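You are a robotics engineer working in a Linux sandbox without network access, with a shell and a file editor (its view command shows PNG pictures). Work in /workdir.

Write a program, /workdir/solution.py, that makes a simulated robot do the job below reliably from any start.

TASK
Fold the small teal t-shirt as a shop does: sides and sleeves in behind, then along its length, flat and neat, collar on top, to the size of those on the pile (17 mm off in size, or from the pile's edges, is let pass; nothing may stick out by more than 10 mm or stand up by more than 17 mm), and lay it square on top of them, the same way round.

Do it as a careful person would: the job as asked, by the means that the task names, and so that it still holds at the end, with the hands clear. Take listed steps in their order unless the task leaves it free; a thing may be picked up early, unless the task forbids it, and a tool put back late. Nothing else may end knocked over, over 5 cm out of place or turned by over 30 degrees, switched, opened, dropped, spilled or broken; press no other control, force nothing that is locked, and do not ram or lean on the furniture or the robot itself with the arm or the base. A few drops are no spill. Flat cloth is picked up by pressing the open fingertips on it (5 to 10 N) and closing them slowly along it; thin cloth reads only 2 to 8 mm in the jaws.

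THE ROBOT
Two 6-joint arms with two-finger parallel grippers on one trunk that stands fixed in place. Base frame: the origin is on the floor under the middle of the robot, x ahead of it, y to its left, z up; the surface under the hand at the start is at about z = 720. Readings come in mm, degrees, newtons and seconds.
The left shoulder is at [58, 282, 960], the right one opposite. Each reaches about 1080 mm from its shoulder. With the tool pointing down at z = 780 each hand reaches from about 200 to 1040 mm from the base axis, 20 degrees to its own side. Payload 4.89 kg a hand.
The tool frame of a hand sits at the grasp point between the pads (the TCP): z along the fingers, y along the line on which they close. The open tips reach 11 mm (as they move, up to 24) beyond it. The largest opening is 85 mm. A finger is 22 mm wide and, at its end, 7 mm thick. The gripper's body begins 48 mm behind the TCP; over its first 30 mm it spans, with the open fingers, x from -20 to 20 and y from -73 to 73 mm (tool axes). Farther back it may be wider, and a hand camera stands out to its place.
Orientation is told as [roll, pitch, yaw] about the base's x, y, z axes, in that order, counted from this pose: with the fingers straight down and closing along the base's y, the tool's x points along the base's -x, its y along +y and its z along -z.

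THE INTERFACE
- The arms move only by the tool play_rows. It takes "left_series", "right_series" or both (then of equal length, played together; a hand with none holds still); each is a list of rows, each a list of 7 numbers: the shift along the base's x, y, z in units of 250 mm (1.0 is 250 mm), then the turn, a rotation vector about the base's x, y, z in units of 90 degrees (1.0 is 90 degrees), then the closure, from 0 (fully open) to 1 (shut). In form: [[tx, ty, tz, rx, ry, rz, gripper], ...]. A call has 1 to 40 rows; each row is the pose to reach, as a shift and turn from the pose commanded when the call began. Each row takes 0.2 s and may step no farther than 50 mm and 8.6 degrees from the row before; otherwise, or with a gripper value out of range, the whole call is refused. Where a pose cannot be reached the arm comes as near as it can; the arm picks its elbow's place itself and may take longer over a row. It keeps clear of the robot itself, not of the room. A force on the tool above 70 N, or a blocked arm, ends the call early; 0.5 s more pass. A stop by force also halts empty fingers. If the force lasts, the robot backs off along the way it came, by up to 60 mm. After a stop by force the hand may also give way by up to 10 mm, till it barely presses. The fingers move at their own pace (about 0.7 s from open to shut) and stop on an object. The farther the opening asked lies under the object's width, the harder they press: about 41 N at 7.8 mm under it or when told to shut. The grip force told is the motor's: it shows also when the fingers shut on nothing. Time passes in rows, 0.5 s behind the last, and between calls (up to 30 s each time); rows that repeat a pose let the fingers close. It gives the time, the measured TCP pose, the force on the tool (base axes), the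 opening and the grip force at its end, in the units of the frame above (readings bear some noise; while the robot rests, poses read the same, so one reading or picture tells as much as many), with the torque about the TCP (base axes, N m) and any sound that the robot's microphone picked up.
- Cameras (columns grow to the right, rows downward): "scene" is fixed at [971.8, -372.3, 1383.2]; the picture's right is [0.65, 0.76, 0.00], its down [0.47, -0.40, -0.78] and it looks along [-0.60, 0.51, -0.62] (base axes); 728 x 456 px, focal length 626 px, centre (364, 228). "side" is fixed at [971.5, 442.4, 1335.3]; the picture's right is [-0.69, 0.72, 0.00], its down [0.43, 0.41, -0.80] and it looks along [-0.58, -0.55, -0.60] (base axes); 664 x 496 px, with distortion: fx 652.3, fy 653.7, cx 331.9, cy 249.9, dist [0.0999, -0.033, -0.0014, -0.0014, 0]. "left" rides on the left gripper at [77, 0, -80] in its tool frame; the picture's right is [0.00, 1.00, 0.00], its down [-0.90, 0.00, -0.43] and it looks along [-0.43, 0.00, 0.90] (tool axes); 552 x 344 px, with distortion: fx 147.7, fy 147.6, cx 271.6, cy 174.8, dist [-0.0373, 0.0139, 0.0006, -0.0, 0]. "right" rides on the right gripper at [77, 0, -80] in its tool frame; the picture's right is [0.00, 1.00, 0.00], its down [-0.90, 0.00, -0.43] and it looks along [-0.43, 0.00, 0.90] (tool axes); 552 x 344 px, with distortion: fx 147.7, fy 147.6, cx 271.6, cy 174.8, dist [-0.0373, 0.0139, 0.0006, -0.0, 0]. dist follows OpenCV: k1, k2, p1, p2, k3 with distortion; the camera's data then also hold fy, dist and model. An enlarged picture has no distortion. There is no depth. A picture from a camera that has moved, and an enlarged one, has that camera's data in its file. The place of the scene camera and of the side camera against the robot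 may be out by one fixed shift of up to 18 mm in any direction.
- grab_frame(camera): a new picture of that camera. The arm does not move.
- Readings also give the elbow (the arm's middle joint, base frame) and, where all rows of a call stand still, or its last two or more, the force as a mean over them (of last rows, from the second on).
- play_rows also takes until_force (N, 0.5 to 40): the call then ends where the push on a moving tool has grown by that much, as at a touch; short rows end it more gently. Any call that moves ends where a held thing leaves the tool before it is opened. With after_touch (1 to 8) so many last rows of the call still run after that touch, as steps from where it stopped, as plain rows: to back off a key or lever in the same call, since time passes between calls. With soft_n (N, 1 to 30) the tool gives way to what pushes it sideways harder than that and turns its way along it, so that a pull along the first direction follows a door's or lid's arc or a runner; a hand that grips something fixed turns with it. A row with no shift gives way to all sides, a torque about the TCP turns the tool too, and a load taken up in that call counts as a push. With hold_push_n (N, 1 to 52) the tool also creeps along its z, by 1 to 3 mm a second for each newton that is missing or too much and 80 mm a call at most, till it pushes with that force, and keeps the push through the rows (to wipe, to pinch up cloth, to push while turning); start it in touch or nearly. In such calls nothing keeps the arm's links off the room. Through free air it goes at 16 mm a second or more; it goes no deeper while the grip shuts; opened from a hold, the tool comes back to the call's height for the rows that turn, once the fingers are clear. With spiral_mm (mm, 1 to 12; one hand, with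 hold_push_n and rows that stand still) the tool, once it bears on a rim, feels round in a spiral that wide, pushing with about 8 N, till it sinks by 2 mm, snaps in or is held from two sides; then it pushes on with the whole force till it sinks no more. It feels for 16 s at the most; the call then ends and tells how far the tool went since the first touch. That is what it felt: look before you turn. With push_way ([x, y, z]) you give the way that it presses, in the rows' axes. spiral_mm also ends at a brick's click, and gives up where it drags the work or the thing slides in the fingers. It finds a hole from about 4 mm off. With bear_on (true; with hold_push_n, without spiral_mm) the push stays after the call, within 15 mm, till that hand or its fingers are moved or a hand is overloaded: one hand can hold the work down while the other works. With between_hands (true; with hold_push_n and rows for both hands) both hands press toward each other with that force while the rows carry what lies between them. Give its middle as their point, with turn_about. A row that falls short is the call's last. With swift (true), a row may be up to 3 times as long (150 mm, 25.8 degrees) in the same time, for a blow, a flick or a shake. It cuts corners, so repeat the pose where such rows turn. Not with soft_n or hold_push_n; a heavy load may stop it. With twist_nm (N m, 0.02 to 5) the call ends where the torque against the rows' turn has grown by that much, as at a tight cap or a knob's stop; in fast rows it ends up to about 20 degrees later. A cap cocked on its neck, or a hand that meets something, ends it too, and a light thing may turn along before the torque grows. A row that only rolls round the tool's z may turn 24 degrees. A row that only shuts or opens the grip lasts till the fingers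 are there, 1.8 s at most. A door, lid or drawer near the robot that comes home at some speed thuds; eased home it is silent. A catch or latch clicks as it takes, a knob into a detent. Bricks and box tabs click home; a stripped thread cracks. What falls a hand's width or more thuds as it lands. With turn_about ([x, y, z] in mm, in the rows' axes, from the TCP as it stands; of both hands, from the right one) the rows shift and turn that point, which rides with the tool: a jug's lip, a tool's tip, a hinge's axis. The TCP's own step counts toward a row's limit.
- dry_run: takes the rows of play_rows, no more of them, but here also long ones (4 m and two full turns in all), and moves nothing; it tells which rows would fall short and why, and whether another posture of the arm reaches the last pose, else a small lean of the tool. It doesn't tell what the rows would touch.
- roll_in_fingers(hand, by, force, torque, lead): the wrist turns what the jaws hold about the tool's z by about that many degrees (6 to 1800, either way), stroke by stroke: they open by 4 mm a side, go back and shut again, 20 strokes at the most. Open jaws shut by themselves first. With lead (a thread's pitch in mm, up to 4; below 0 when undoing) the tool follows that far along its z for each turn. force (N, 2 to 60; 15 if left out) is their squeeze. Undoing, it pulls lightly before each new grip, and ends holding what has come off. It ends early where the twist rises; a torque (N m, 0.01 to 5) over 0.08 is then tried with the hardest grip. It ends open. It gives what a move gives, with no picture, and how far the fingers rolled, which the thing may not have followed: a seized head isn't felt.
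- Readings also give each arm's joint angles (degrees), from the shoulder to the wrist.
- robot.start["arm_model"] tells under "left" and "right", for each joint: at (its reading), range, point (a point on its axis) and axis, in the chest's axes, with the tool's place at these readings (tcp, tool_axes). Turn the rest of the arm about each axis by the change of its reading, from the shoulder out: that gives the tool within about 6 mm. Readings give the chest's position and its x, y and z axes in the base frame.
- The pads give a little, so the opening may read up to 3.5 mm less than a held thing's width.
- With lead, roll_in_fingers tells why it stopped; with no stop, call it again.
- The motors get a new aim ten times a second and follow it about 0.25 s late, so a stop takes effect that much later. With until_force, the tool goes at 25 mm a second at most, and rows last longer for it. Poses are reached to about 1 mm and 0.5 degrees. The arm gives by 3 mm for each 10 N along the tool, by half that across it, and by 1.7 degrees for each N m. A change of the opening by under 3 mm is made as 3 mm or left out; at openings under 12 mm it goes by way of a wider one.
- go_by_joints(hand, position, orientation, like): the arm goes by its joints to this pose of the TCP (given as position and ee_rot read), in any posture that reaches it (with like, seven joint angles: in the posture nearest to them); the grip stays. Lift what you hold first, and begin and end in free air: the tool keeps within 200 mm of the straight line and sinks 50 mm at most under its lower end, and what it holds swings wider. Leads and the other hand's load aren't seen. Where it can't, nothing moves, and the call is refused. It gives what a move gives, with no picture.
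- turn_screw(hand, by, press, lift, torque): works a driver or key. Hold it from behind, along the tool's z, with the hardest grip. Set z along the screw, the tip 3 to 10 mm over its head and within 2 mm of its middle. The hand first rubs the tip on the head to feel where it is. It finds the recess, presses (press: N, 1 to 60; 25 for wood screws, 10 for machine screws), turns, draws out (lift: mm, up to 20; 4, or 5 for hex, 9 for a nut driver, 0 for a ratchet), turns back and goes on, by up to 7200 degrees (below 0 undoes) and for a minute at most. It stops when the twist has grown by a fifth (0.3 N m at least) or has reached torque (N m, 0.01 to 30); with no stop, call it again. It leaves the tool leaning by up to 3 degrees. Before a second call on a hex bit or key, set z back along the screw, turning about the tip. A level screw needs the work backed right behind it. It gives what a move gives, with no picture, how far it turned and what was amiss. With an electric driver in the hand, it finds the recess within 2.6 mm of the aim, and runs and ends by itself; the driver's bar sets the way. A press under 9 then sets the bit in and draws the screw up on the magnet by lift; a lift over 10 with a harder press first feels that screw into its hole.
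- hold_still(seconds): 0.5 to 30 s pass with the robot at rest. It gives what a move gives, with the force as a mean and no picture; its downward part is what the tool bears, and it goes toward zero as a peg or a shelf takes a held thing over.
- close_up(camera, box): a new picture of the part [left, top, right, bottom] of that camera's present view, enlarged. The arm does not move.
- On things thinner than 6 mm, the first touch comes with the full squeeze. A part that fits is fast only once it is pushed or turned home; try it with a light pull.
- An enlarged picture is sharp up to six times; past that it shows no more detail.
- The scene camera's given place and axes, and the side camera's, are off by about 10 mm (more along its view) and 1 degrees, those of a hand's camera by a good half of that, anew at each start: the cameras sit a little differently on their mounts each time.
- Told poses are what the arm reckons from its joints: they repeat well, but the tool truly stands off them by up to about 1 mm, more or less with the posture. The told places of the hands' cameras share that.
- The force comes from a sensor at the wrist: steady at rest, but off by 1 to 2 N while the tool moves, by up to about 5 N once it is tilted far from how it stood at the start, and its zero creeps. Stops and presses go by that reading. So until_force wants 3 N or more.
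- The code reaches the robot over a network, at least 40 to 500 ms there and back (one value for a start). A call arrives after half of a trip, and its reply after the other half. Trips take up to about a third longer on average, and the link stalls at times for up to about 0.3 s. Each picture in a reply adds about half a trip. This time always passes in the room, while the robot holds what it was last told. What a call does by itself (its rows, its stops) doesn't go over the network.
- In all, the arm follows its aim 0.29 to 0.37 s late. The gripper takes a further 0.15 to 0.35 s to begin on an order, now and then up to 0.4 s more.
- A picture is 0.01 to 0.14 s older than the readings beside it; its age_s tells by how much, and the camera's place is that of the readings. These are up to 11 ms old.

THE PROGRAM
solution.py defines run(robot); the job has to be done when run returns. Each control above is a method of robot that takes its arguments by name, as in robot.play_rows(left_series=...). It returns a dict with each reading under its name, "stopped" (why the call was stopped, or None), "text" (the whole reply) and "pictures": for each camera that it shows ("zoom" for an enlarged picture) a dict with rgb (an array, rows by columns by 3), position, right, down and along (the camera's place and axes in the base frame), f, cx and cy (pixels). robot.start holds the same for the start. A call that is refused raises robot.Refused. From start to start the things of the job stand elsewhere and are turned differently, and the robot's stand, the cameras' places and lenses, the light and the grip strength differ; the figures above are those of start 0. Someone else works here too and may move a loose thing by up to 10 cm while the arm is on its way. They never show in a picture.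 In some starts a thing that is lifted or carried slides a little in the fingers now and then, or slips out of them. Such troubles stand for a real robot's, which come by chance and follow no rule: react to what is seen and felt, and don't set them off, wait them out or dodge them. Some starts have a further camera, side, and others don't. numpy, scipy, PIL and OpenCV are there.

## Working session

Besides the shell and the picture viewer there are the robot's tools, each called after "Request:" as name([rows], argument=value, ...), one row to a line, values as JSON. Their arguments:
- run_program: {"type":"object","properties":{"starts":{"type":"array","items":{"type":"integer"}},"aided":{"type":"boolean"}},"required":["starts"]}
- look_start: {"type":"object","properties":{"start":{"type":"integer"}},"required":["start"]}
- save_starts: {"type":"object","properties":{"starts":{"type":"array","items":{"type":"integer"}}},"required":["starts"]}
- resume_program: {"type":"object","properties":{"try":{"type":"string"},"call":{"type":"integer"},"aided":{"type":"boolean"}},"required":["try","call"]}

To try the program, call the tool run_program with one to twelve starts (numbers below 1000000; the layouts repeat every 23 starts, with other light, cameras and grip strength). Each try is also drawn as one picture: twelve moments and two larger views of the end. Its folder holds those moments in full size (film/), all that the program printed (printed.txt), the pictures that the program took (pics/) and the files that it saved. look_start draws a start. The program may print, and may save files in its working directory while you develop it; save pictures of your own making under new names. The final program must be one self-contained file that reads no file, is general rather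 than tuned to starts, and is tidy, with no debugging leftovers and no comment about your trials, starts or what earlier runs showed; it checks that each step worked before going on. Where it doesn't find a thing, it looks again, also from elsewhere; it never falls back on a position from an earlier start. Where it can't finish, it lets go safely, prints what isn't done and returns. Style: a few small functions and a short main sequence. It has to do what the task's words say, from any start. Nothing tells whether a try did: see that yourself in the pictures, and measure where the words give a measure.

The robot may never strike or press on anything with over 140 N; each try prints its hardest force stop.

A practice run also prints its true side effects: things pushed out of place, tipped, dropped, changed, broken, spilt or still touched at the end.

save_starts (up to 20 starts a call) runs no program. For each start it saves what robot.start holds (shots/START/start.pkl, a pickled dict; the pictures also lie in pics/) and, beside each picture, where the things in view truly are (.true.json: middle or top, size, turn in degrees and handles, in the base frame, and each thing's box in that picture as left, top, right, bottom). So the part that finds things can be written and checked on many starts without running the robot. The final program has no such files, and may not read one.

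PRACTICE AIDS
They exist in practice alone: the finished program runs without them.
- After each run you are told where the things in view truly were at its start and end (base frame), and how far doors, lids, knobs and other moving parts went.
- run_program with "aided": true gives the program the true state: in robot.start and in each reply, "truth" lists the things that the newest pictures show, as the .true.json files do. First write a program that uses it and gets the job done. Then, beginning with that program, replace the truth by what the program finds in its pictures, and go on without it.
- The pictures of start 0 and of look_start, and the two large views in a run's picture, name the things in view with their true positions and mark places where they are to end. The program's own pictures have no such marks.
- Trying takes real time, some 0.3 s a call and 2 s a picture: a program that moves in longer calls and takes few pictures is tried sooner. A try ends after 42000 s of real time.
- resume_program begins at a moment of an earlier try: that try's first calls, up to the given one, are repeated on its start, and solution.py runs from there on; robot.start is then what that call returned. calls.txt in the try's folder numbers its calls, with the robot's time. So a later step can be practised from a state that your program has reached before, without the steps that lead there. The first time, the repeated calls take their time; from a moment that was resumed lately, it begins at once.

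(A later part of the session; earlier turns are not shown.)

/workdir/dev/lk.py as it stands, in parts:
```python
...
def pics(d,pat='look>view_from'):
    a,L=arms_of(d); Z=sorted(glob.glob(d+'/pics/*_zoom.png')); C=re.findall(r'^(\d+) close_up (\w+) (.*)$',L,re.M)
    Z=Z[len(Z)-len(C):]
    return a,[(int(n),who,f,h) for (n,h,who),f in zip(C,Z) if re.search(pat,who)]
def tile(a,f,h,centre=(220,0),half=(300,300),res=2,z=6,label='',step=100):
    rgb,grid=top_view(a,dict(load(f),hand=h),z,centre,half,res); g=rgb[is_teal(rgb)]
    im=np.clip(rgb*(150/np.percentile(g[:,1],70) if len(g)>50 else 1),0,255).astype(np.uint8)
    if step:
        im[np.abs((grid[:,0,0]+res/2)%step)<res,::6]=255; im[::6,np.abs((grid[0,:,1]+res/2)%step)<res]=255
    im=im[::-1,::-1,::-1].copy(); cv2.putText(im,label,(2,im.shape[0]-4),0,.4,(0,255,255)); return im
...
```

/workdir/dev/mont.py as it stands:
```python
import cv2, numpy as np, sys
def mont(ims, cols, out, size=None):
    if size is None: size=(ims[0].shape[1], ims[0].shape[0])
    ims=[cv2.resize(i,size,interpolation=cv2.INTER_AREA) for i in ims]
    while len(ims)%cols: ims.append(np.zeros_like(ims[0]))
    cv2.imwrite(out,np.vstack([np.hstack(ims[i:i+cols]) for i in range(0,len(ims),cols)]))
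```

```bash
cd /workdir/dev; grep -vE "^      T|close_up|seen_closely" ../runs/034_start1184/log.txt | cut -c1-200 | sed -n 14,150p
```

```text
17 [38s t=30.3] survey>look_at_pile>view_from>approach l[250 385 300 0 0 0] F[-0.3 -0.5 0.0] w85.1 r[326 -317 381 0 0 0] F[0.6 0.4 -0.1] w85.1  
   = look_at_pile Box(centre=([ 326.17, -356.01]), axis=([ 1.  , -0.08]), length=(227.57224873546835), width=(186.88687208920507))
FRAME [[330.9, -69.7, 720.0], 0.5, {"left": [-2.94, 6.74, -0.29, -0.44, 0.37, -0.07], "right": [5.68, -0.83, -3.05, 0.22, 0.13, 0.19]}]
   = survey (([253., -82.]), Box(centre=([ 326.17, -438.01]), axis=([ 1.  , -0.08]), length=(227.57224873546835), width=(186.88687208920507)), (62.52345901498058))
   = hem_place (480, 0)
19 [42s t=34.2] fold>spread>look>view_from>approach l[250 385 299 0 0 0] F[-0.3 0.0 -0.4] w85.1 r[253 -81 330 0 0 0] F[0.5 -0.3 0.0] w85.1  
21 [47s t=39.0] spread>open_up>take_heap>pinch>approach l[289 30 109 -85 1 -8] F[-0.5 0.5 0.2] w44.8 r[307 -180 108 96 -1 8] F[0.1 0.1 0.0] w44.8  
22 [67s t=41.0] open_up>take_heap>pinch>touch_down l[289 30 -1 -84 1 -8] F[-0.7 -0.4 1.4] w44.8 r[307 -180 1 96 -1 8] F[0.2 -0.1 7.4] w45.2  
23 [95s t=42.2] open_up>take_heap>pinch>touch_down l[289 30 -1 -84 1 -8] F[-0.1 -0.2 3.3] w44.8  
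   = touch_down {'left': 3.0999999999999996, 'right': 6.8}
24 [209s t=46.4] fold>spread>open_up>take_heap>pinch l[289 30 14 -84 1 -8] F[-0.3 -0.3 -0.3] w4.2 r[307 -180 15 96 -1 8] F[0.1 0.4 -0.2] w4.6  
25 [285s t=49.8] open_up>hang_and_lay l[0 106 450 -90 0 0] F[0.5 -0.6 -0.1] w4.2 r[1 -106 449 90 0 0] F[0.3 0.1 -0.5] w4.6  
26 [350s t=53.0] fold>spread>open_up>hang_and_lay l[0 134 450 -90 0 0] F[-0.3 -2.4 -0.3] w4.2 r[1 -133 450 90 0 0] F[0.0 2.3 -0.5] w4.6 stopped in row 12 (left hand): the force on the tool changed 
27 dry every row is in reach
28 [481s t=58.6] open_up>hang_and_lay l[401 131 9 -90 -15 0] F[-1.5 -1.7 0.6] w4.2 r[400 -131 8 90 -15 0] F[0.0 1.3 0.4] w4.6  
29 [513s t=59.8] fold>spread>open_up>hang_and_lay l[400 124 9 -90 -15 0] F[-1.0 -0.7 0.5] w4.2 r[400 -124 8 90 -15 0] F[-0.3 -0.4 0.3] w4.6  
   = hang_and_lay 400
30 [571s t=62.2] fold>spread>open_up>let_go l[434 123 78 -90 -15 0] F[-0.5 -0.4 0.4] w44.1  
31 [670s t=66.3] spread>open_up>look>view_from>approach l[200 124 385 0 0 0] F[0.2 -0.1 -0.2] w85.1  
   = hem_corners {'left': ([24., 92.]), 'right': ([ 134., -192.])}
33 [760s t=69.9] fold>spread>open_up>pinch>approach l[248 194 109 0 0 0] F[-0.8 -0.1 0.5] w40.3  
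35 [826s t=72.4] spread>open_up>pinch>touch_down l[247 193 1 0 0 0] F[-1.6 0.3 5.6] w40.3  
   = touch_down {'left': 5.1}
36 [891s t=74.5] fold>spread>open_up>pinch l[247 193 15 0 0 0] F[-0.2 -0.2 0.0] w3.4  
37 [1020s t=78.9] open_up>hang_and_lay l[0 185 450 -90 0 0] F[0.0 -0.1 -0.3] w3.0 r[0 -185 450 90 0 0] F[0.6 0.0 -0.7] w4.6  
38 [1110s t=82.1] fold>spread>open_up>hang_and_lay l[0 210 450 -90 0 0] F[-0.8 -2.5 0.2] w3.0 r[0 -211 449 90 0 0] F[0.0 2.6 -0.3] w4.6 stopped in row 11 (left hand): the force on the tool changed 
39 dry every row is in reach
40 [1272s t=87.4] open_up>hang_and_lay l[350 209 8 -90 -15 0] F[-1.4 -2.2 0.5] w3.0 r[350 -208 8 90 -15 0] F[-0.3 2.0 0.2] w4.6  
41 [1317s t=88.8] fold>spread>open_up>hang_and_lay l[351 201 8 -90 -15 0] F[-1.3 -0.5 0.9] w3.0 r[350 -201 9 90 -15 0] F[0.4 0.0 0.3] w4.6  
   = hang_and_lay 350
42 [1380s t=91.5] fold>spread>open_up>let_go l[384 201 158 -90 -15 0] F[-0.8 -0.8 0.4] w32.3 r[384 -201 158 90 -15 0] F[0.8 0.2 -0.2] w32.3  
43 [1385s t=98.2] fold>spread>look>view_from>approach l[250 385 300 0 0 0] F[-0.5 0.3 0.5] w85.1 r[190 0 386 0 0 0] F[0.6 0.0 0.1] w85.1  
   = hem_corners {'left': ([ 98., 166.]), 'right': ([  92., -142.])}
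45 [1390s t=102.8] fold>spread>turn_by_hem>pinch>approach l[250 385 300 0 0 0] F[-0.2 -0.2 0.1] w85.1 r[101 150 110 89 5 0] F[0.5 0.5 0.0] w32.3  
47 [1403s t=105.3] spread>turn_by_hem>pinch>touch_down r[101 150 1 89 5 0] F[0.3 -0.9 4.5] w32.3  
   = touch_down {'right': 4.5}
48 [1447s t=107.5] fold>spread>turn_by_hem>pinch r[101 149 17 89 5 0] F[0.6 0.0 -0.1] w2.3  
49 [1523s t=111.3] fold>spread>turn_by_hem r[322 -127 121 4 0 15] F[0.4 -0.1 0.0] w2.3  
50 [1604s t=115.6] fold>spread>turn_by_hem>view_from>approach l[92 -142 150 90 0 -15] F[-0.9 -0.1 1.2] w31.9  
52 [1649s t=117.9] fold>spread>turn_by_hem>pinch>approach l[94 -134 110 89 5 -15] F[-0.8 0.1 0.7] w31.9  
54 [1705s t=120.4] spread>turn_by_hem>pinch>touch_down l[91 -135 2 89 5 -15] F[-1.6 0.4 5.8] w31.9  
   = touch_down {'left': 5.1}
55 [1762s t=122.6] fold>spread>turn_by_hem>pinch l[91 -135 16 89 5 -15] F[-0.7 0.0 0.1] w1.5  
56 [1899s t=128.8] fold>spread>turn_by_hem l[206 -15 450 -90 0 0] F[-0.5 -0.2 0.0] w0.4 r[206 -246 451 -90 0 0] F[0.4 0.4 -0.9] w1.9  
PRINT Beginning anew: the shirt slipped from the fingers
57 [1950s t=132.0] fold>withdraw l[200 116 90 -90 0 0] F[-0.2 -0.2 0.8] w0.4 r[200 -115 90 -90 0 0] F[0.6 0.4 0.3] w1.9  
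58 [1980s t=134.0] fold>withdraw l[200 116 90 -90 0 0] F[-0.5 -0.1 0.8] w40.3 r[200 -115 90 -90 0 0] F[0.5 0.3 0.8] w40.3  
59 [2012s t=137.8] fold>withdraw l[251 385 300 0 0 0] F[-0.6 -0.4 0.0] w85.1 r[250 -385 301 0 0 0] F[0.4 0.5 0.1] w85.1  
60 [2015s t=141.1] fold>look>view_from>approach l[250 385 300 0 0 0] F[-0.4 -0.2 0.5] w85.1 r[220 0 386 0 0 0] F[0.3 0.0 -0.2] w85.1  
   = hem_place (480, 0)
62 [2017s t=143.8] fold>spread>look>view_from>approach l[250 385 300 0 0 0] F[-0.1 -0.1 0.3] w85.1 r[196 1 331 0 0 0] F[0.2 0.9 0.5] w85.1  
64 [2022s t=148.7] spread>open_up>take_heap>pinch>approach l[178 173 109 -84 1 -8] F[-0.3 -0.3 0.5] w45.2 r[211 -143 109 97 -1 8] F[0.3 0.5 0.6] w44.8  
65 [2051s t=150.7] open_up>take_heap>pinch>touch_down l[177 172 0 -84 1 -8] F[0.0 -0.1 1.1] w45.2 r[210 -143 3 97 -1 8] F[-2.0 -0.4 13.5] w45.6  
66 [2088s t=151.9] open_up>take_heap>pinch>touch_down l[177 172 -2 -84 1 -8] F[-0.2 -0.2 2.0] w45.2  
67 [2121s t=153.1] open_up>take_heap>pinch>touch_down l[178 172 -2 -84 1 -8] F[-1.0 0.2 5.3] w45.2  
   = touch_down {'left': 4.8, 'right': 12.200000000000001}
68 [2331s t=159.4] fold>spread>open_up>take_heap>pinch l[177 172 12 -84 1 -8] F[-0.8 -0.1 0.4] w5.7 r[210 -143 16 96 -1 8] F[0.3 0.6 0.0] w7.6  
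69 [2441s t=163.2] open_up>hang_and_lay l[0 159 450 -90 0 0] F[-0.5 -0.7 0.3] w5.7 r[0 -158 450 90 0 0] F[0.2 0.3 -1.0] w7.6  
70 [2572s t=167.8] fold>spread>open_up>hang_and_lay l[0 204 450 -90 0 0] F[-0.3 -2.4 0.2] w5.7 r[0 -203 450 90 0 0] F[0.3 3.1 -0.4] w7.6 stopped in row 18 (right hand): the force on the tool change 
71 dry every row is in reach
72 [2748s t=173.8] open_up>hang_and_lay l[400 201 8 -90 -15 0] F[-0.7 -2.9 1.2] w5.7 r[400 -200 10 90 -15 0] F[-1.2 2.2 4.2] w7.6  
73 [2789s t=175.0] fold>spread>open_up>hang_and_lay l[400 193 9 -90 -15 0] F[-0.8 -1.2 1.3] w5.7 r[400 -194 10 90 -15 0] F[0.8 -0.7 3.7] w7.6  
   = hang_and_lay 400
74 [2857s t=177.4] fold>spread>open_up>let_go l[434 194 78 -90 -15 0] F[-0.9 -0.5 0.5] w44.5  
75 [2956s t=181.6] spread>open_up>look>view_from>approach l[200 194 386 0 0 0] F[-0.5 -0.3 0.3] w85.1  
   = hem_corners None
77 [3041s t=185.1] fold>spread>open_up>pinch>approach l[341 76 108 0 0 0] F[-0.6 0.2 0.5] w39.5  
79 [3104s t=187.6] spread>open_up>pinch>touch_down l[342 76 3 0 0 0] F[-1.0 -0.1 9.3] w40.3  
   = touch_down {'left': 8.8}
80 [3212s t=190.8] fold>spread>open_up>pinch l[342 76 16 0 0 0] F[-0.1 -0.8 0.1] w3.0  
81 [3325s t=194.8] open_up>hang_and_lay l[-1 182 450 -90 0 0] F[0.4 -11.8 -0.2] w3.0 r[0 -183 450 90 0 1] F[0.6 11.1 -0.3] w6.8  
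82 [3358s t=196.3] fold>spread>open_up>hang_and_lay l[-2 183 450 -90 0 -1] F[0.1 -9.7 0.1] w3.0 r[-2 -183 449 90 0 1] F[0.2 10.7 -0.5] w6.8 stopped in row 3 (right hand): the force on the tool changed
83 dry every row is in reach
84 [3488s t=201.8] open_up>hang_and_lay l[351 181 9 -90 -15 0] F[0.1 -8.9 1.5] w3.0 r[351 -180 11 90 -15 0] F[-0.4 8.8 1.3] w6.8  
85 [3521s t=203.0] fold>spread>open_up>hang_and_lay l[352 175 10 -90 -15 1] F[-0.6 -5.0 1.2] w3.0 r[351 -175 11 90 -15 -1] F[0.2 4.6 1.0] w6.8  
   = hang_and_lay 350
86 [3580s t=206.1] fold>spread>open_up>let_go l[386 176 157 -90 -15 1] F[-0.9 -0.6 0.5] w32.3 r[385 -176 159 90 -15 -1] F[0.1 0.0 -0.8] w31.5  
87 [3586s t=212.7] fold>spread>look>view_from>approach l[252 387 300 0 -1 0] F[-0.2 0.0 0.4] w85.1 r[191 -2 387 0 -1 0] F[0.4 0.6 0.4] w85.1  
   = hem_corners {'left': ([266., 158.]), 'right': ([162., -88.])}
89 [3590s t=216.7] fold>spread>turn_by_hem>pinch>approach l[252 387 300 0 -1 0] F[-0.2 -0.1 0.4] w85.1 r[264 140 110 67 4 -2] F[0.4 0.4 0.1] w32.3  
91 [3606s t=219.3] spread>turn_by_hem>pinch>touch_down r[264 140 1 67 4 -2] F[0.3 1.2 2.6] w32.3  
92 [3624s t=220.5] spread>turn_by_hem>pinch>touch_down r[264 140 1 67 4 -2] F[0.0 0.4 4.8] w32.3  
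   = touch_down {'right': 4.7}
93 [3654s t=222.6] fold>spread>turn_by_hem>pinch r[265 140 15 67 4 -2] F[1.0 0.5 0.1] w2.3  
94 [3709s t=226.5] fold>spread>turn_by_hem r[382 -161 121 -18 -1 15] F[0.8 -0.2 -0.5] w2.3  
95 [3773s t=230.7] fold>spread>turn_by_hem>view_from>approach l[164 -86 150 90 0 -16] F[-0.6 0.2 1.6] w31.9  
97 [3815s t=233.6] fold>spread>turn_by_hem>pinch>approach l[167 -55 109 67 4 -18] F[-0.5 0.1 1.1] w31.9  
99 [3853s t=236.1] spread>turn_by_hem>pinch>touch_down l[162 -53 3 67 4 -17] F[-2.1 1.6 11.8] w32.3  
   = touch_down {'left': 10.700000000000001}
100 [3887s t=238.3] fold>spread>turn_by_hem>pinch l[162 -54 16 67 4 -18] F[-0.5 0.3 0.6] w2.7  
101 [3976s t=243.9] fold>spread>turn_by_hem l[273 11 449 -90 0 1] F[-0.5 -0.4 0.2] w2.3 r[273 -224 451 -90 0 0] F[0.8 0.6 -0.4] w2.3  
102 [4018s t=247.4] lay_hem>hang_and_lay l[3 132 450 -90 0 1] F[-0.2 -1.0 0.2] w2.3 r[2 -132 451 -90 0 1] F[0.8 1.6 -0.3] w2.3  
103 [4045s t=249.5] spread>turn_by_hem>lay_hem>hang_and_lay l[3 144 449 -90 0 1] F[-0.1 -2.8 0.0] w2.3 r[3 -143 450 -90 0 1] F[-0.3 3.9 -0.3] w2.3 stopped in row 6 (left hand): the force on the tool c
104 dry every row is in reach
105 [4129s t=255.7] lay_hem>hang_and_lay l[479 141 9 -90 -15 0] F[-1.2 -2.5 2.6] w2.7 r[480 -142 9 -90 -15 0] F[-0.2 2.4 -0.3] w2.3  
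106 [4161s t=257.8] spread>turn_by_hem>lay_hem>hang_and_lay l[479 134 8 -90 -15 0] F[-0.1 -1.0 2.6] w2.7 r[479 -134 8 -90 -15 0] F[0.0 1.3 0.4] w2.3  
   = hang_and_lay 480
107 [4191s t=260.6] fold>spread>turn_by_hem>lay_hem>let_go l[514 135 158 -90 -8 -3] F[-0.4 -0.3 0.8] w31.5 r[513 -135 159 -90 -15 0] F[0.9 0.6 -0.1] w32.3  
108 [4196s t=267.1] fold>spread>look>view_from>approach l[249 385 300 0 0 0] F[-0.3 -0.3 0.6] w85.1 r[279 -1 386 0 0 0] F[0.3 0.7 -0.3] w85.1  
PRINT Beginning anew: the shirt lies face up
110 [4199s t=271.6] fold>withdraw l[249 385 299 0 0 0] F[-0.3 0.4 0.6] w85.1 r[250 -386 300 0 0 0] F[0.0 0.3 -0.3] w85.1  
111 [4203s t=275.8] fold>look>view_from>approach l[249 385 300 0 0 0] F[0.4 -0.1 0.4] w85.1 r[220 -1 386 0 0 0] F[0.3 0.5 0.2] w85.1  
113 [4205s t=278.3] fold>look>view_from>approach l[249 385 300 0 0 0] F[-0.4 0.2 0.6] w85.1 r[129 -1 386 0 0 0] F[0.4 0.8 0.2] w85.1  
115 [4208s t=281.6] fold>look>view_from>approach l[249 385 300 0 0 0] F[0.0 -0.2 0.4] w85.1 r[339 -1 385 0 0 0] F[0.1 1.0 0.6] w85.1  
   = hem_place (480, 0)
117 [4211s t=284.3] fold>spread>look>view_from>approach l[249 385 300 0 0 0] F[-0.1 0.0 0.3] w85.1 r[317 6 330 0 0 0] F[0.8 0.6 0.3] w85.1  
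119 [4213s t=286.9] fold>spread>look>view_from>approach l[249 385 299 0 0 0] F[0.1 0.4 0.8] w85.1 r[228 6 331 0 0 0] F[0.4 0.9 -0.2] w85.1  
121 [4219s t=293.9] spread>open_up>take_heap>pinch>approach l[479 141 109 -156 -7 -3] F[-0.5 -0.3 0.8] w44.5 r[82 -48 110 24 7 3] F[0.6 0.7 -0.1] w45.2  
122 [4232s t=295.9] open_up>take_heap>pinch>touch_down l[479 141 -1 -156 -7 -3] F[-0.5 -0.1 2.3] w44.5 r[83 -48 0 24 7 3] F[0.1 0.1 3.6] w45.6  
123 [4245s t=297.1] open_up>take_heap>pinch>touch_down l[479 141 -1 -156 -7 -3] F[-0.9 0.2 4.1] w44.5  
   = touch_down {'left': 3.3, 'right': 3.5}
124 [4286s t=300.5] fold>spread>open_up>take_heap>pinch l[479 141 14 -156 -7 -3] F[-0.3 0.0 0.9] w6.1 r[82 -48 16 24 7 3] F[0.7 0.6 -0.3] w4.9  
125 [4331s t=304.5] open_up>hang_and_lay l[-1 220 449 -90 0 0] F[0.3 0.0 0.3] w5.3 r[-1 -221 450 90 0 0] F[0.3 0.6 -0.2] w4.9  
126 [4369s t=308.0] fold>spread>open_up>hang_and_lay l[0 250 449 -90 0 0] F[-0.2 -2.0 0.2] w5.3 r[-1 -251 450 90 0 0] F[0.6 2.5 0.1] w4.9 stopped in row 13 (left hand): the force on the tool changed 
127 dry every row is in reach
128 [4428s t=313.5] open_up>hang_and_lay l[400 249 9 -90 -15 0] F[-1.3 -2.1 3.0] w5.3 r[399 -248 9 90 -15 0] F[-0.2 1.8 0.6] w4.9  
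129 [4443s t=314.7] fold>spread>open_up>hang_and_lay l[400 242 9 -90 -15 0] F[-0.9 -0.5 2.8] w5.3 r[400 -241 8 90 -15 0] F[0.1 0.5 0.4] w4.9  
   = hang_and_lay 400
130 [4468s t=317.0] fold>spread>open_up>let_go l[434 242 78 -90 -15 0] F[-0.4 -0.4 0.4] w44.5  
131 [4510s t=321.3] spread>open_up>look>view_from>approach l[199 242 386 0 0 0] F[-0.3 0.1 0.1] w84.7  
   = hem_corners None
133 [4550s t=324.9] fold>spread>open_up>pinch>approach l[227 147 109 0 0 0] F[-0.2 -0.2 0.4] w40.3  
135 [4578s t=327.4] spread>open_up>pinch>touch_down l[228 147 0 0 0 0] F[-0.8 -0.3 4.6] w40.7  
   = touch_down {'left': 4.199999999999999}
136 [4606s t=329.6] fold>spread>open_up>pinch l[228 146 16 0 0 0] F[-0.2 -0.7 0.2] w3.4  
137 [4665s t=334.5] open_up>hang_and_lay l[0 186 450 -90 0 0] F[-0.3 -0.4 -0.4] w3.0 r[1 -185 450 90 0 0] F[1.2 0.6 -0.1] w4.9  
138 [4710s t=338.3] fold>spread>open_up>hang_and_lay l[0 221 450 -90 0 0] F[-0.6 -1.6 0.5] w3.0 r[1 -220 450 90 0 0] F[0.8 2.9 -0.4] w4.9 stopped in row 15 (right hand): the force on the tool change 
139 dry every row is in reach
140 [4777s t=343.8] open_up>hang_and_lay l[350 218 9 -90 -15 0] F[-1.6 -2.5 1.1] w3.0 r[350 -218 9 90 -15 0] F[-0.2 2.0 0.6] w4.9  
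141 [4803s t=345.9] fold>spread>open_up>hang_and_lay l[350 212 9 -90 -15 0] F[-0.8 -1.0 0.6] w3.0 r[348 -212 9 90 -15 0] F[0.4 0.3 0.6] w4.9  
   = hang_and_lay 350
142 [4828s t=348.7] fold>spread>open_up>let_go l[384 212 158 -90 -15 0] F[-1.0 -0.5 0.6] w32.3 r[382 -211 159 90 -15 0] F[0.6 0.7 -0.2] w31.9  
143 [4833s t=355.3] fold>spread>look>view_from>approach l[250 385 300 0 0 0] F[-0.3 -0.1 0.2] w85.1 r[188 -1 386 0 0 0] F[0.5 0.8 -0.1] w85.1  
   = hem_corners {'left': ([ 70., 172.]), 'right': ([  84., -148.])}
145 [4837s t=360.1] fold>spread>turn_by_hem>pinch>approach l[250 385 300 0 0 0] F[-0.3 0.3 -0.1] w85.1 r[73 155 110 93 5 0] F[0.5 0.8 0.4] w31.9  
147 [4845s t=362.7] spread>turn_by_hem>pinch>touch_down r[70 155 1 93 5 0] F[0.8 0.8 3.4] w31.9  
   = touch_down {'right': 3.0}
```

```bash
cd /workdir/dev; grep -vE "^      T|close_up|seen_closely" ../runs/034_start1184/log.txt | cut -c1-200 | sed -n 150,260p; cat lk2.py; cat fin.py | head -60
```

```text
   = touch_down {'right': 3.0}
148 [4863s t=364.9] fold>spread>turn_by_hem>pinch r[70 155 17 93 5 0] F[1.2 0.5 -0.3] w2.3  
149 [4900s t=368.8] fold>spread>turn_by_hem r[310 -118 121 8 0 15] F[0.9 0.7 0.4] w2.3  
150 [4936s t=373.0] fold>spread>turn_by_hem>view_from>approach l[84 -148 150 90 0 -15] F[-0.8 0.4 0.6] w31.9  
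152 [4956s t=375.3] fold>spread>turn_by_hem>pinch>approach l[86 -126 110 92 5 -15] F[-0.8 -0.3 0.3] w31.9  
154 [4977s t=377.9] spread>turn_by_hem>pinch>touch_down l[86 -128 2 92 5 -15] F[-1.6 1.0 5.7] w32.3  
   = touch_down {'left': 5.4}
155 [5000s t=380.0] fold>spread>turn_by_hem>pinch l[86 -127 16 92 5 -15] F[-0.7 0.1 0.5] w2.3  
156 [5096s t=386.2] fold>spread>turn_by_hem l[199 -8 450 -90 0 0] F[-0.9 -0.4 -0.5] w2.3 r[197 -238 451 -90 0 0] F[0.6 0.7 -0.3] w2.3  
157 [5137s t=389.4] lay_hem>hang_and_lay l[1 130 451 -90 0 0] F[-0.5 -0.4 -0.1] w2.3 r[-1 -130 450 -90 0 0] F[0.9 1.1 0.1] w2.3  
158 [5179s t=392.9] spread>turn_by_hem>lay_hem>hang_and_lay l[1 159 451 -90 0 0] F[-0.3 -3.0 0.0] w2.3 r[-1 -160 451 -90 0 0] F[1.0 3.1 -0.3] w2.3 stopped in row 13 (left hand): the force on the tool 
159 dry every row is in reach
160 [5260s t=398.7] lay_hem>hang_and_lay l[481 157 8 -90 -15 0] F[-1.2 -2.9 1.1] w2.3 r[480 -157 8 -90 -15 0] F[-0.3 2.3 0.3] w2.3  
161 [5293s t=400.8] spread>turn_by_hem>lay_hem>hang_and_lay l[480 151 7 -90 -15 0] F[-1.1 -1.4 1.3] w2.3 r[479 -150 9 -90 -15 0] F[0.4 0.6 0.1] w2.3  
   = hang_and_lay 480
162 [5320s t=403.7] fold>spread>turn_by_hem>lay_hem>let_go l[513 150 158 -90 -10 -2] F[-0.8 -0.6 0.3] w32.3 r[513 -150 158 -90 -15 0] F[0.1 0.3 0.2] w32.3  
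163 [5326s t=410.0] fold>spread>look>view_from>approach l[249 385 299 0 0 0] F[-0.5 -0.2 0.2] w85.1 r[279 0 385 0 0 0] F[0.2 0.9 0.4] w85.1  
   = lies_flat True
   = lies_smooth True
   = body Box(centre=array([278.379,   5.343]), axis=array([-0.997,  0.077]), length=np.float64(446.96574468262156), width=np.float64(322.2659874443941)) left 80.9
165 [5331s t=415.6] fold_side>fold_side>fold_edge>pinch>approach l[457 153 109 -4 0 -2] F[-0.3 -0.4 0.8] w32.3 r[249 -385 300 0 0 0] F[0.5 1.3 0.4] w85.1  
167 [5342s t=418.2] fold_side>fold_edge>pinch>touch_down l[458 155 1 -4 0 -2] F[-1.7 0.1 5.4] w32.3  
   = touch_down {'left': 4.6000000000000005}
168 [5369s t=420.3] fold_sides>fold_side>fold_side>fold_edge>pinch l[456 141 15 -4 0 -2] F[-0.7 -0.2 -0.3] w1.9  
169 [5398s t=422.6] fold_side>fold_edge>turn_over l[442 -3 16 -5 4 23] F[0.3 0.4 -1.1] w1.9  
170 [5414s t=424.8] fold>fold_sides>fold_side>fold_side>let_go l[439 -37 85 -5 9 20] F[-0.1 0.1 -1.7] w27.7  
171 [5418s t=428.1] fold_side>fold_side>look>view_from>approach l[278 6 385 0 0 0] F[-0.2 -0.5 -0.2] w85.1 r[249 -385 300 0 0 0] F[0.5 0.8 0.1] w85.1  
173 [5421s t=431.7] fold_side>fold_side>fold_sleeve>pinch>approach l[213 158 109 -5 0 -3] F[-0.3 -0.8 0.4] w32.3 r[249 -385 300 0 0 0] F[0.6 0.6 -0.3] w85.1  
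175 [5434s t=434.2] fold_side>fold_sleeve>pinch>touch_down l[202 171 2 -5 0 -3] F[-1.9 0.6 7.9] w32.3  
   = touch_down {'left': 7.5}
176 [5458s t=436.4] fold_sides>fold_side>fold_side>fold_sleeve>pinch l[201 161 16 -5 -1 -3] F[-0.5 -0.3 -0.3] w3.0  
177 [5491s t=438.8] fold_side>fold_sleeve>turn_over l[141 48 24 -5 0 0] F[0.0 -0.3 0.1] w3.0  
178 grab_frame left fold>fold_sides>fold_side>fold_side>fold_sleeve>wide_picture
179 [5516s t=440.5] fold_side>fold_side>fold_sleeve l[140 42 24 -5 0 0] F[0.0 0.5 -0.1] w3.0  
180 grab_frame left fold>fold_sides>fold_side>fold_side>fold_sleeve>wide_picture
181 [5554s t=443.2] fold_side>fold_side>fold_sleeve l[140 41 24 -4 3 45] F[1.3 0.3 -1.8] w3.0  
182 [5577s t=445.4] fold>fold_sides>fold_side>fold_side>let_go l[138 8 94 -4 3 45] F[0.6 -0.3 -2.3] w28.5  
183 [5580s t=448.4] fold_side>fold_side>look>view_from>approach l[278 6 385 0 0 0] F[-0.2 -0.4 -0.3] w85.1 r[249 -385 300 0 0 0] F[0.8 0.3 -0.2] w85.1  
   = bounds [84, 80, 84, 86, 89, 88]
   = body Box(centre=array([278.379,   5.343]), axis=array([-0.997,  0.077]), length=np.float64(446.96574468262156), width=np.float64(322.2659874443941)) right 80.2
185 [5585s t=453.8] fold_side>fold_side>fold_edge>pinch>approach l[249 386 300 0 0 0] F[0.0 -0.4 -0.1] w84.7 r[433 -157 109 -4 0 2] F[0.9 0.8 0.6] w32.3  
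187 [5595s t=456.3] fold_side>fold_edge>pinch>touch_down r[434 -156 1 -4 0 2] F[-0.8 0.6 5.1] w32.3  
   = touch_down {'right': 4.5}
188 [5619s t=458.4] fold_sides>fold_side>fold_side>fold_edge>pinch r[435 -142 17 -4 0 2] F[0.3 1.1 -0.5] w1.9  
189 [5651s t=461.3] fold_side>fold_edge>turn_over r[441 -15 16 -4 -2 -25] F[1.2 0.6 0.5] w1.9  
190 [5669s t=463.4] fold>fold_sides>fold_side>fold_side>let_go r[443 19 86 -4 -2 -25] F[0.6 0.8 -0.2] w28.1  
191 [5673s t=467.5] fold_side>fold_side>look>view_from>approach l[249 385 300 0 0 0] F[-0.7 -0.2 -0.2] w84.7 r[278 5 385 0 0 0] F[0.2 1.0 0.1] w85.1  
193 [5676s t=471.2] fold_side>fold_side>fold_sleeve>pinch>approach l[249 385 300 0 0 0] F[-0.6 -0.1 0.0] w84.7 r[190 -188 109 -4 0 3] F[0.3 1.2 0.6] w32.3  
195 [5689s t=473.8] fold_side>fold_sleeve>pinch>touch_down r[190 -185 2 -4 0 3] F[-0.4 1.1 9.3] w32.7  
   = touch_down {'right': 8.700000000000001}
196 [5718s t=475.9] fold_sides>fold_side>fold_side>fold_sleeve>pinch r[190 -175 16 -4 0 3] F[0.2 0.4 0.5] w1.9  
197 [5747s t=478.3] fold_side>fold_sleeve>turn_over r[144 23 24 -4 0 0] F[0.5 0.6 0.6] w1.9  
198 grab_frame right fold>fold_sides>fold_side>fold_side>fold_sleeve>wide_picture
199 [5770s t=480.1] fold_side>fold_side>fold_sleeve r[146 43 24 -4 0 0] F[1.0 0.5 0.1] w1.9  
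200 grab_frame right fold>fold_sides>fold_side>fold_side>fold_sleeve>wide_picture
201 [5808s t=482.8] fold_side>fold_side>fold_sleeve r[146 43 24 -4 -3 -45] F[1.6 0.5 0.3] w1.9  
202 [5831s t=485.1] fold>fold_sides>fold_side>fold_side>let_go r[149 77 95 -4 -3 -45] F[1.5 0.5 -0.1] w28.1  
203 [5833s t=488.1] fold_side>fold_side>look>view_from>approach l[249 385 299 0 0 0] F[-0.5 0.1 0.4] w85.1 r[277 6 386 0 0 0] F[0.5 0.5 0.4] w85.1  
   = bounds [75, 77, 78, 79, 80, 72]
   = strip Box(centre=array([271.566,  11.994]), axis=array([-0.994,  0.112]), length=np.float64(450.2290741908529), width=np.float64(171.63398369516997))
205 [5837s t=493.0] fold>fold_length>pinch>approach l[471 32 108 -97 -8 -8] F[-0.8 -0.3 0.9] w35.3 r[482 -50 109 84 -6 10] F[0.2 0.7 0.2] w35.7  
208 [5847s t=496.1] fold>fold_length>pinch>touch_down l[474 32 2 -97 -8 -8] F[-0.7 -0.5 6.7] w35.3 r[482 -50 2 84 -6 10] F[0.4 0.4 7.0] w35.7  
   = touch_down {'left': 5.8, 'right': 6.8}
209 [5874s t=498.5] fold>fold_length>pinch l[461 34 16 -97 -8 -8] F[-1.1 -1.2 0.2] w3.0 r[468 -49 16 84 -6 10] F[0.6 1.0 -0.3] w2.7  
210 [5921s t=502.8] fold>fold_length>turn_over l[100 72 25 -96 25 -13] F[-0.1 0.2 -0.5] w3.0 r[73 -6 26 84 27 5] F[1.7 1.5 -0.2] w2.7  
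211 [5953s t=505.5] fold>fold_length>let_go l[66 77 95 -96 16 -13] F[0.0 0.5 -0.2] w28.1 r[39 -3 96 84 18 5] F[1.0 0.9 -0.1] w28.1  
212 [5957s t=511.9] fold>fold_length>look>view_from>approach l[249 385 300 0 0 0] F[-0.6 -0.3 0.0] w85.1 r[159 25 300 0 0 0] F[0.4 0.9 0.0] w85.1  
214 [5961s t=516.0] look_at_pile>view_from>approach l[249 385 300 0 0 0] F[-1.2 -0.4 0.1] w85.1 r[326 -398 380 0 0 0] F[0.8 0.7 0.0] w85.1  
   = look_at_pile Box(centre=([ 326.24, -438.24]), axis=([ 1.  , -0.08]), length=(228.0760999960277), width=(186.88803828537976))
   = handy 0 120 4s
216 [5970s t=523.2] __enter__>within_reach>slide_pile>approach l[249 385 300 0 0 0] F[-0.3 -0.6 -0.1] w85.1 r[325 -438 122 -5 0 0] F[0.8 0.1 0.4] w85.1  
217 [5971s t=524.4] __enter__>within_reach>slide_pile r[325 -437 87 -5 0 0] F[0.6 1.0 0.2] w85.1  
218 [5976s t=528.3] __enter__>within_reach>slide_pile r[326 -438 49 -5 0 0] F[0.6 0.8 -0.5] w85.1 stopped in row 15 (right hand): the force on the tool change 
219 [5989s t=533.2] __enter__>within_reach>slide_pile r[337 -320 44 -5 0 0] F[-0.6 -3.7 7.5] w85.5  
220 [5993s t=534.6] __enter__>within_reach>slide_pile r[335 -318 100 -5 0 0] F[0.3 0.8 -0.3] w85.1  
221 [5995s t=537.4] slide_pile>look_at_pile>view_from>approach l[249 385 300 0 0 0] F[-0.4 -0.2 0.1] w85.1 r[335 -276 377 0 0 0] F[0.6 1.0 0.2] w85.1  
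   = look_at_pile Box(centre=([ 336.73, -323.98]), axis=([ 1.  , -0.09]), length=(227.09704027085834), width=(186.90683540364557))
   = packet Box(centre=array([160.32143531,  24.57898622]), axis=array([ 0.99366201, -0.1124091 ]), length=np.float64(222.41235328001542), width=np.float64(171.63398369516997)) Box(centre=array([ 336.
   = hold l -14 45 66 lack 0; r 5 45 -66 lack 0;
223 [6000s t=542.6] stack>stack>lift_packet>pinch>approach l[265 73 108 -97 -10 -13] F[-1.9 -0.6 1.3] w41.0 r[250 -48 106 83 -9 6] F[0.4 0.5 0.1] w40.7  
224 [6012s t=544.6] stack>lift_packet>pinch>touch_down l[265 73 2 -97 -10 -13] F[-1.5 0.2 10.9] w42.2 r[251 -48 2 83 -8 6] F[0.2 -0.4 16.6] w42.2  
   = touch_down {'left': 9.6, 'right': 16.5}
225 [6047s t=547.0] stack>stack>lift_packet>pinch l[264 73 15 -97 -10 -13] F[-1.4 -1.0 0.6] w6.8 r[250 -48 12 83 -8 6] F[0.5 0.5 1.4] w7.2  
226 [6095s t=550.1] stack>stack>lift_packet l[196 81 322 -97 -2 -14] F[-0.9 -0.6 0.0] w6.8 r[182 -40 320 84 0 5] F[0.7 1.2 -0.4] w7.2  
227 [6253s t=558.4] stack>stack l[255 -255 83 -101 42 -19] F[0.8 0.5 -0.5] w6.1 r[243 -377 79 87 45 1] F[2.5 1.2 0.2] w6.8  
230 [6318s t=561.5] stack>stack>let_go l[221 -252 90 -101 43 -20] F[0.6 0.9 -1.0] w25.8 r[209 -374 87 87 45 1] F[2.0 1.2 -0.2] w25.5  
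231 [6320s t=562.9] stack>stack l[221 -202 159 -101 42 -20] F[-0.1 1.3 -1.9] w25.8 r[209 -374 157 87 45 1] F[3.2 0.9 -0.7] w25.5  
232 [6324s t=568.5] pat>pat>approach l[249 385 299 0 0 0] F[-0.3 -0.7 0.0] w85.1 r[259 -340 114 85 0 0] F[0.3 0.6 0.2] w44.8  
233 [6390s t=573.8] pat>pat r[393 -352 107 85 0 0] F[0.9 1.0 0.1] w44.8  
234 [6392s t=576.0] pat>pat>approach l[249 385 299 0 0 0] F[-0.5 -1.0 -0.2] w85.1 r[264 -291 114 85 0 0] F[0.9 1.0 0.7] w44.8  
235 [6463s t=581.2] pat>pat r[398 -303 107 85 0 0] F[1.1 1.2 -0.3] w44.8  
236 [6467s t=583.6] pat>pat>approach l[249 385 299 0 0 0] F[-0.6 -0.6 0.1] w85.1 r[255 -390 114 85 0 0] F[0.4 1.5 -0.3] w44.8  
237 [6533s t=588.8] pat>pat r[389 -403 106 85 0 0] F[0.8 0.7 0.2] w44.8  
238 [6539s t=591.4] pat>pat>approach l[249 385 299 0 0 0] F[-0.5 0.2 0.0] w85.1 r[268 -241 114 85 0 0] F[0.9 0.9 0.1] w44.8  
239 [6618s t=596.5] pat>pat r[402 -253 106 85 0 0] F[0.2 0.7 -0.4] w44.8  
240 [6625s t=600.4] _run_code>pat l[249 385 299 0 0 0] F[0.0 -0.8 -0.7] w85.1 r[249 -384 296 0 0 0] F[0.5 0.8 -0.2] w85.1  
243 [6630s t=604.9] check_result>look>view_from>approach l[249 385 299 0 0 0] F[-0.3 -0.2 -0.4] w85.1 r[336 -293 377 0 0 0] F[0.3 1.4 0.0] w85.1  
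245 [6633s t=608.4] __exit__>within_reach>withdraw l[249 385 299 0 0 0] F[-0.4 -0.4 -0.7] w85.1 r[249 -383 297 0 0 0] F[0.9 0.9 0.3] w85.1  
246 [6637s t=612.8] __exit__>within_reach>push_pile>approach l[249 385 299 0 0 0] F[-0.1 -0.4 -0.4] w85.1 r[348 -194 106 -95 -3 -35] F[1.2 0.5 0.0] w85.1  
247 [6669s t=618.2] __exit__>within_reach>push_pile r[338 -299 106 -95 -3 -35] F[2.0 0.1 0.0] w85.1  
PRINT Not done: the shirt lies on the pile, but not with its front on top
248 [6673s t=622.2] _run_code>withdraw l[249 385 299 0 0 0] F[-0.4 -0.5 -0.1] w85.1 r[249 -382 297 0 0 0] F[0.9 1.0 -0.6] w85.1  
from lk import *
run=sys.argv[1]; ims=[]
for s in sys.argv[2:]:
    d=f'../runs/{run}_start{s}'; a,P=pics(d)
    for p in [p for p in P if 'look>' in p[1] and ('spread' in p[1] or 'open_up' in p[1] or p[1].endswith('fold>look>view_from'))][:7]: ims.append(tile(a,p[2],p[3],(225,0),(300,300),2.2,8,f's{s} #{p[0]}',100))
mont(ims,7,'v.png',(272,272))
import sys
from lk import *
def packet_of(L):
    m=re.findall(r'= packet Box\(centre=array\((.*?)\), axis=array\((.*?)\), length=(.*?), width=(.*?)\) Box\(centre=array\((.*?)\), axis=array\((.*?)\), length=(.*?), width=(.*?)\) (.*)',L)
    return [np.array(eval(x)) for x in m[-1]] if m else None
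def framed(a,cc,aa):
    b=Arms.__new__(Arms); b.origin=a.origin+a.turn.apply([*cc,0]); b.turn=a.turn*Rotation.from_euler('z',heading(aa),degrees=True); b.mount=a.mount; return b
if __name__=='__main__':
    run=sys.argv[1]; S=sys.argv[2:] or sorted([d.split('start')[1] for d in glob.glob(f'../runs/{run}_start*')],key=int)
    ims=[]
    for s in S:
        d=f'../runs/{run}_start{s}'; a,P=pics(d); L=open(d+'/log.txt').read(); m=packet_of(L)
        if not m: continue
        c,ax,ln,w,pc,pax,pl,pw,h=m
        pk=[p for p in P if 'fold_length' in p[1]][-1:]; fn=[p for p in P if 'check_result' in p[1]][-1:]
        if not fn: continue
        for p,cc,aa,z in((pk[0],c,ax,14),(fn[0],pc,pax,h+10)):
            im=tile(framed(a,cc,aa),p[2],p[3],(0,0),(150,125),1.0,z,f's{s}',0); cv2.rectangle(im,(125-94,150-114),(125+94,150+114),(255,255,255),1); ims.append(im)
    mont(ims,6,'v.png',(250,300))
```

```bash
cd /workdir/dev; cat > lk3.py <<'E'
from lk import *
run,s=sys.argv[1:3]; ims=[]
d=f'../runs/{run}_start{s}'; a,P=pics(d)
for p in [p for p in P if 'look>' in p[1]][:21]: ims.append(tile(a,p[2],p[3],(225,0),(300,300),2.2,8,f's{s} #{p[0]}',100))
mont(ims,7,'v.png',(272,272))
E
python3 lk3.py 034 1184
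```

```text
(no output)
```

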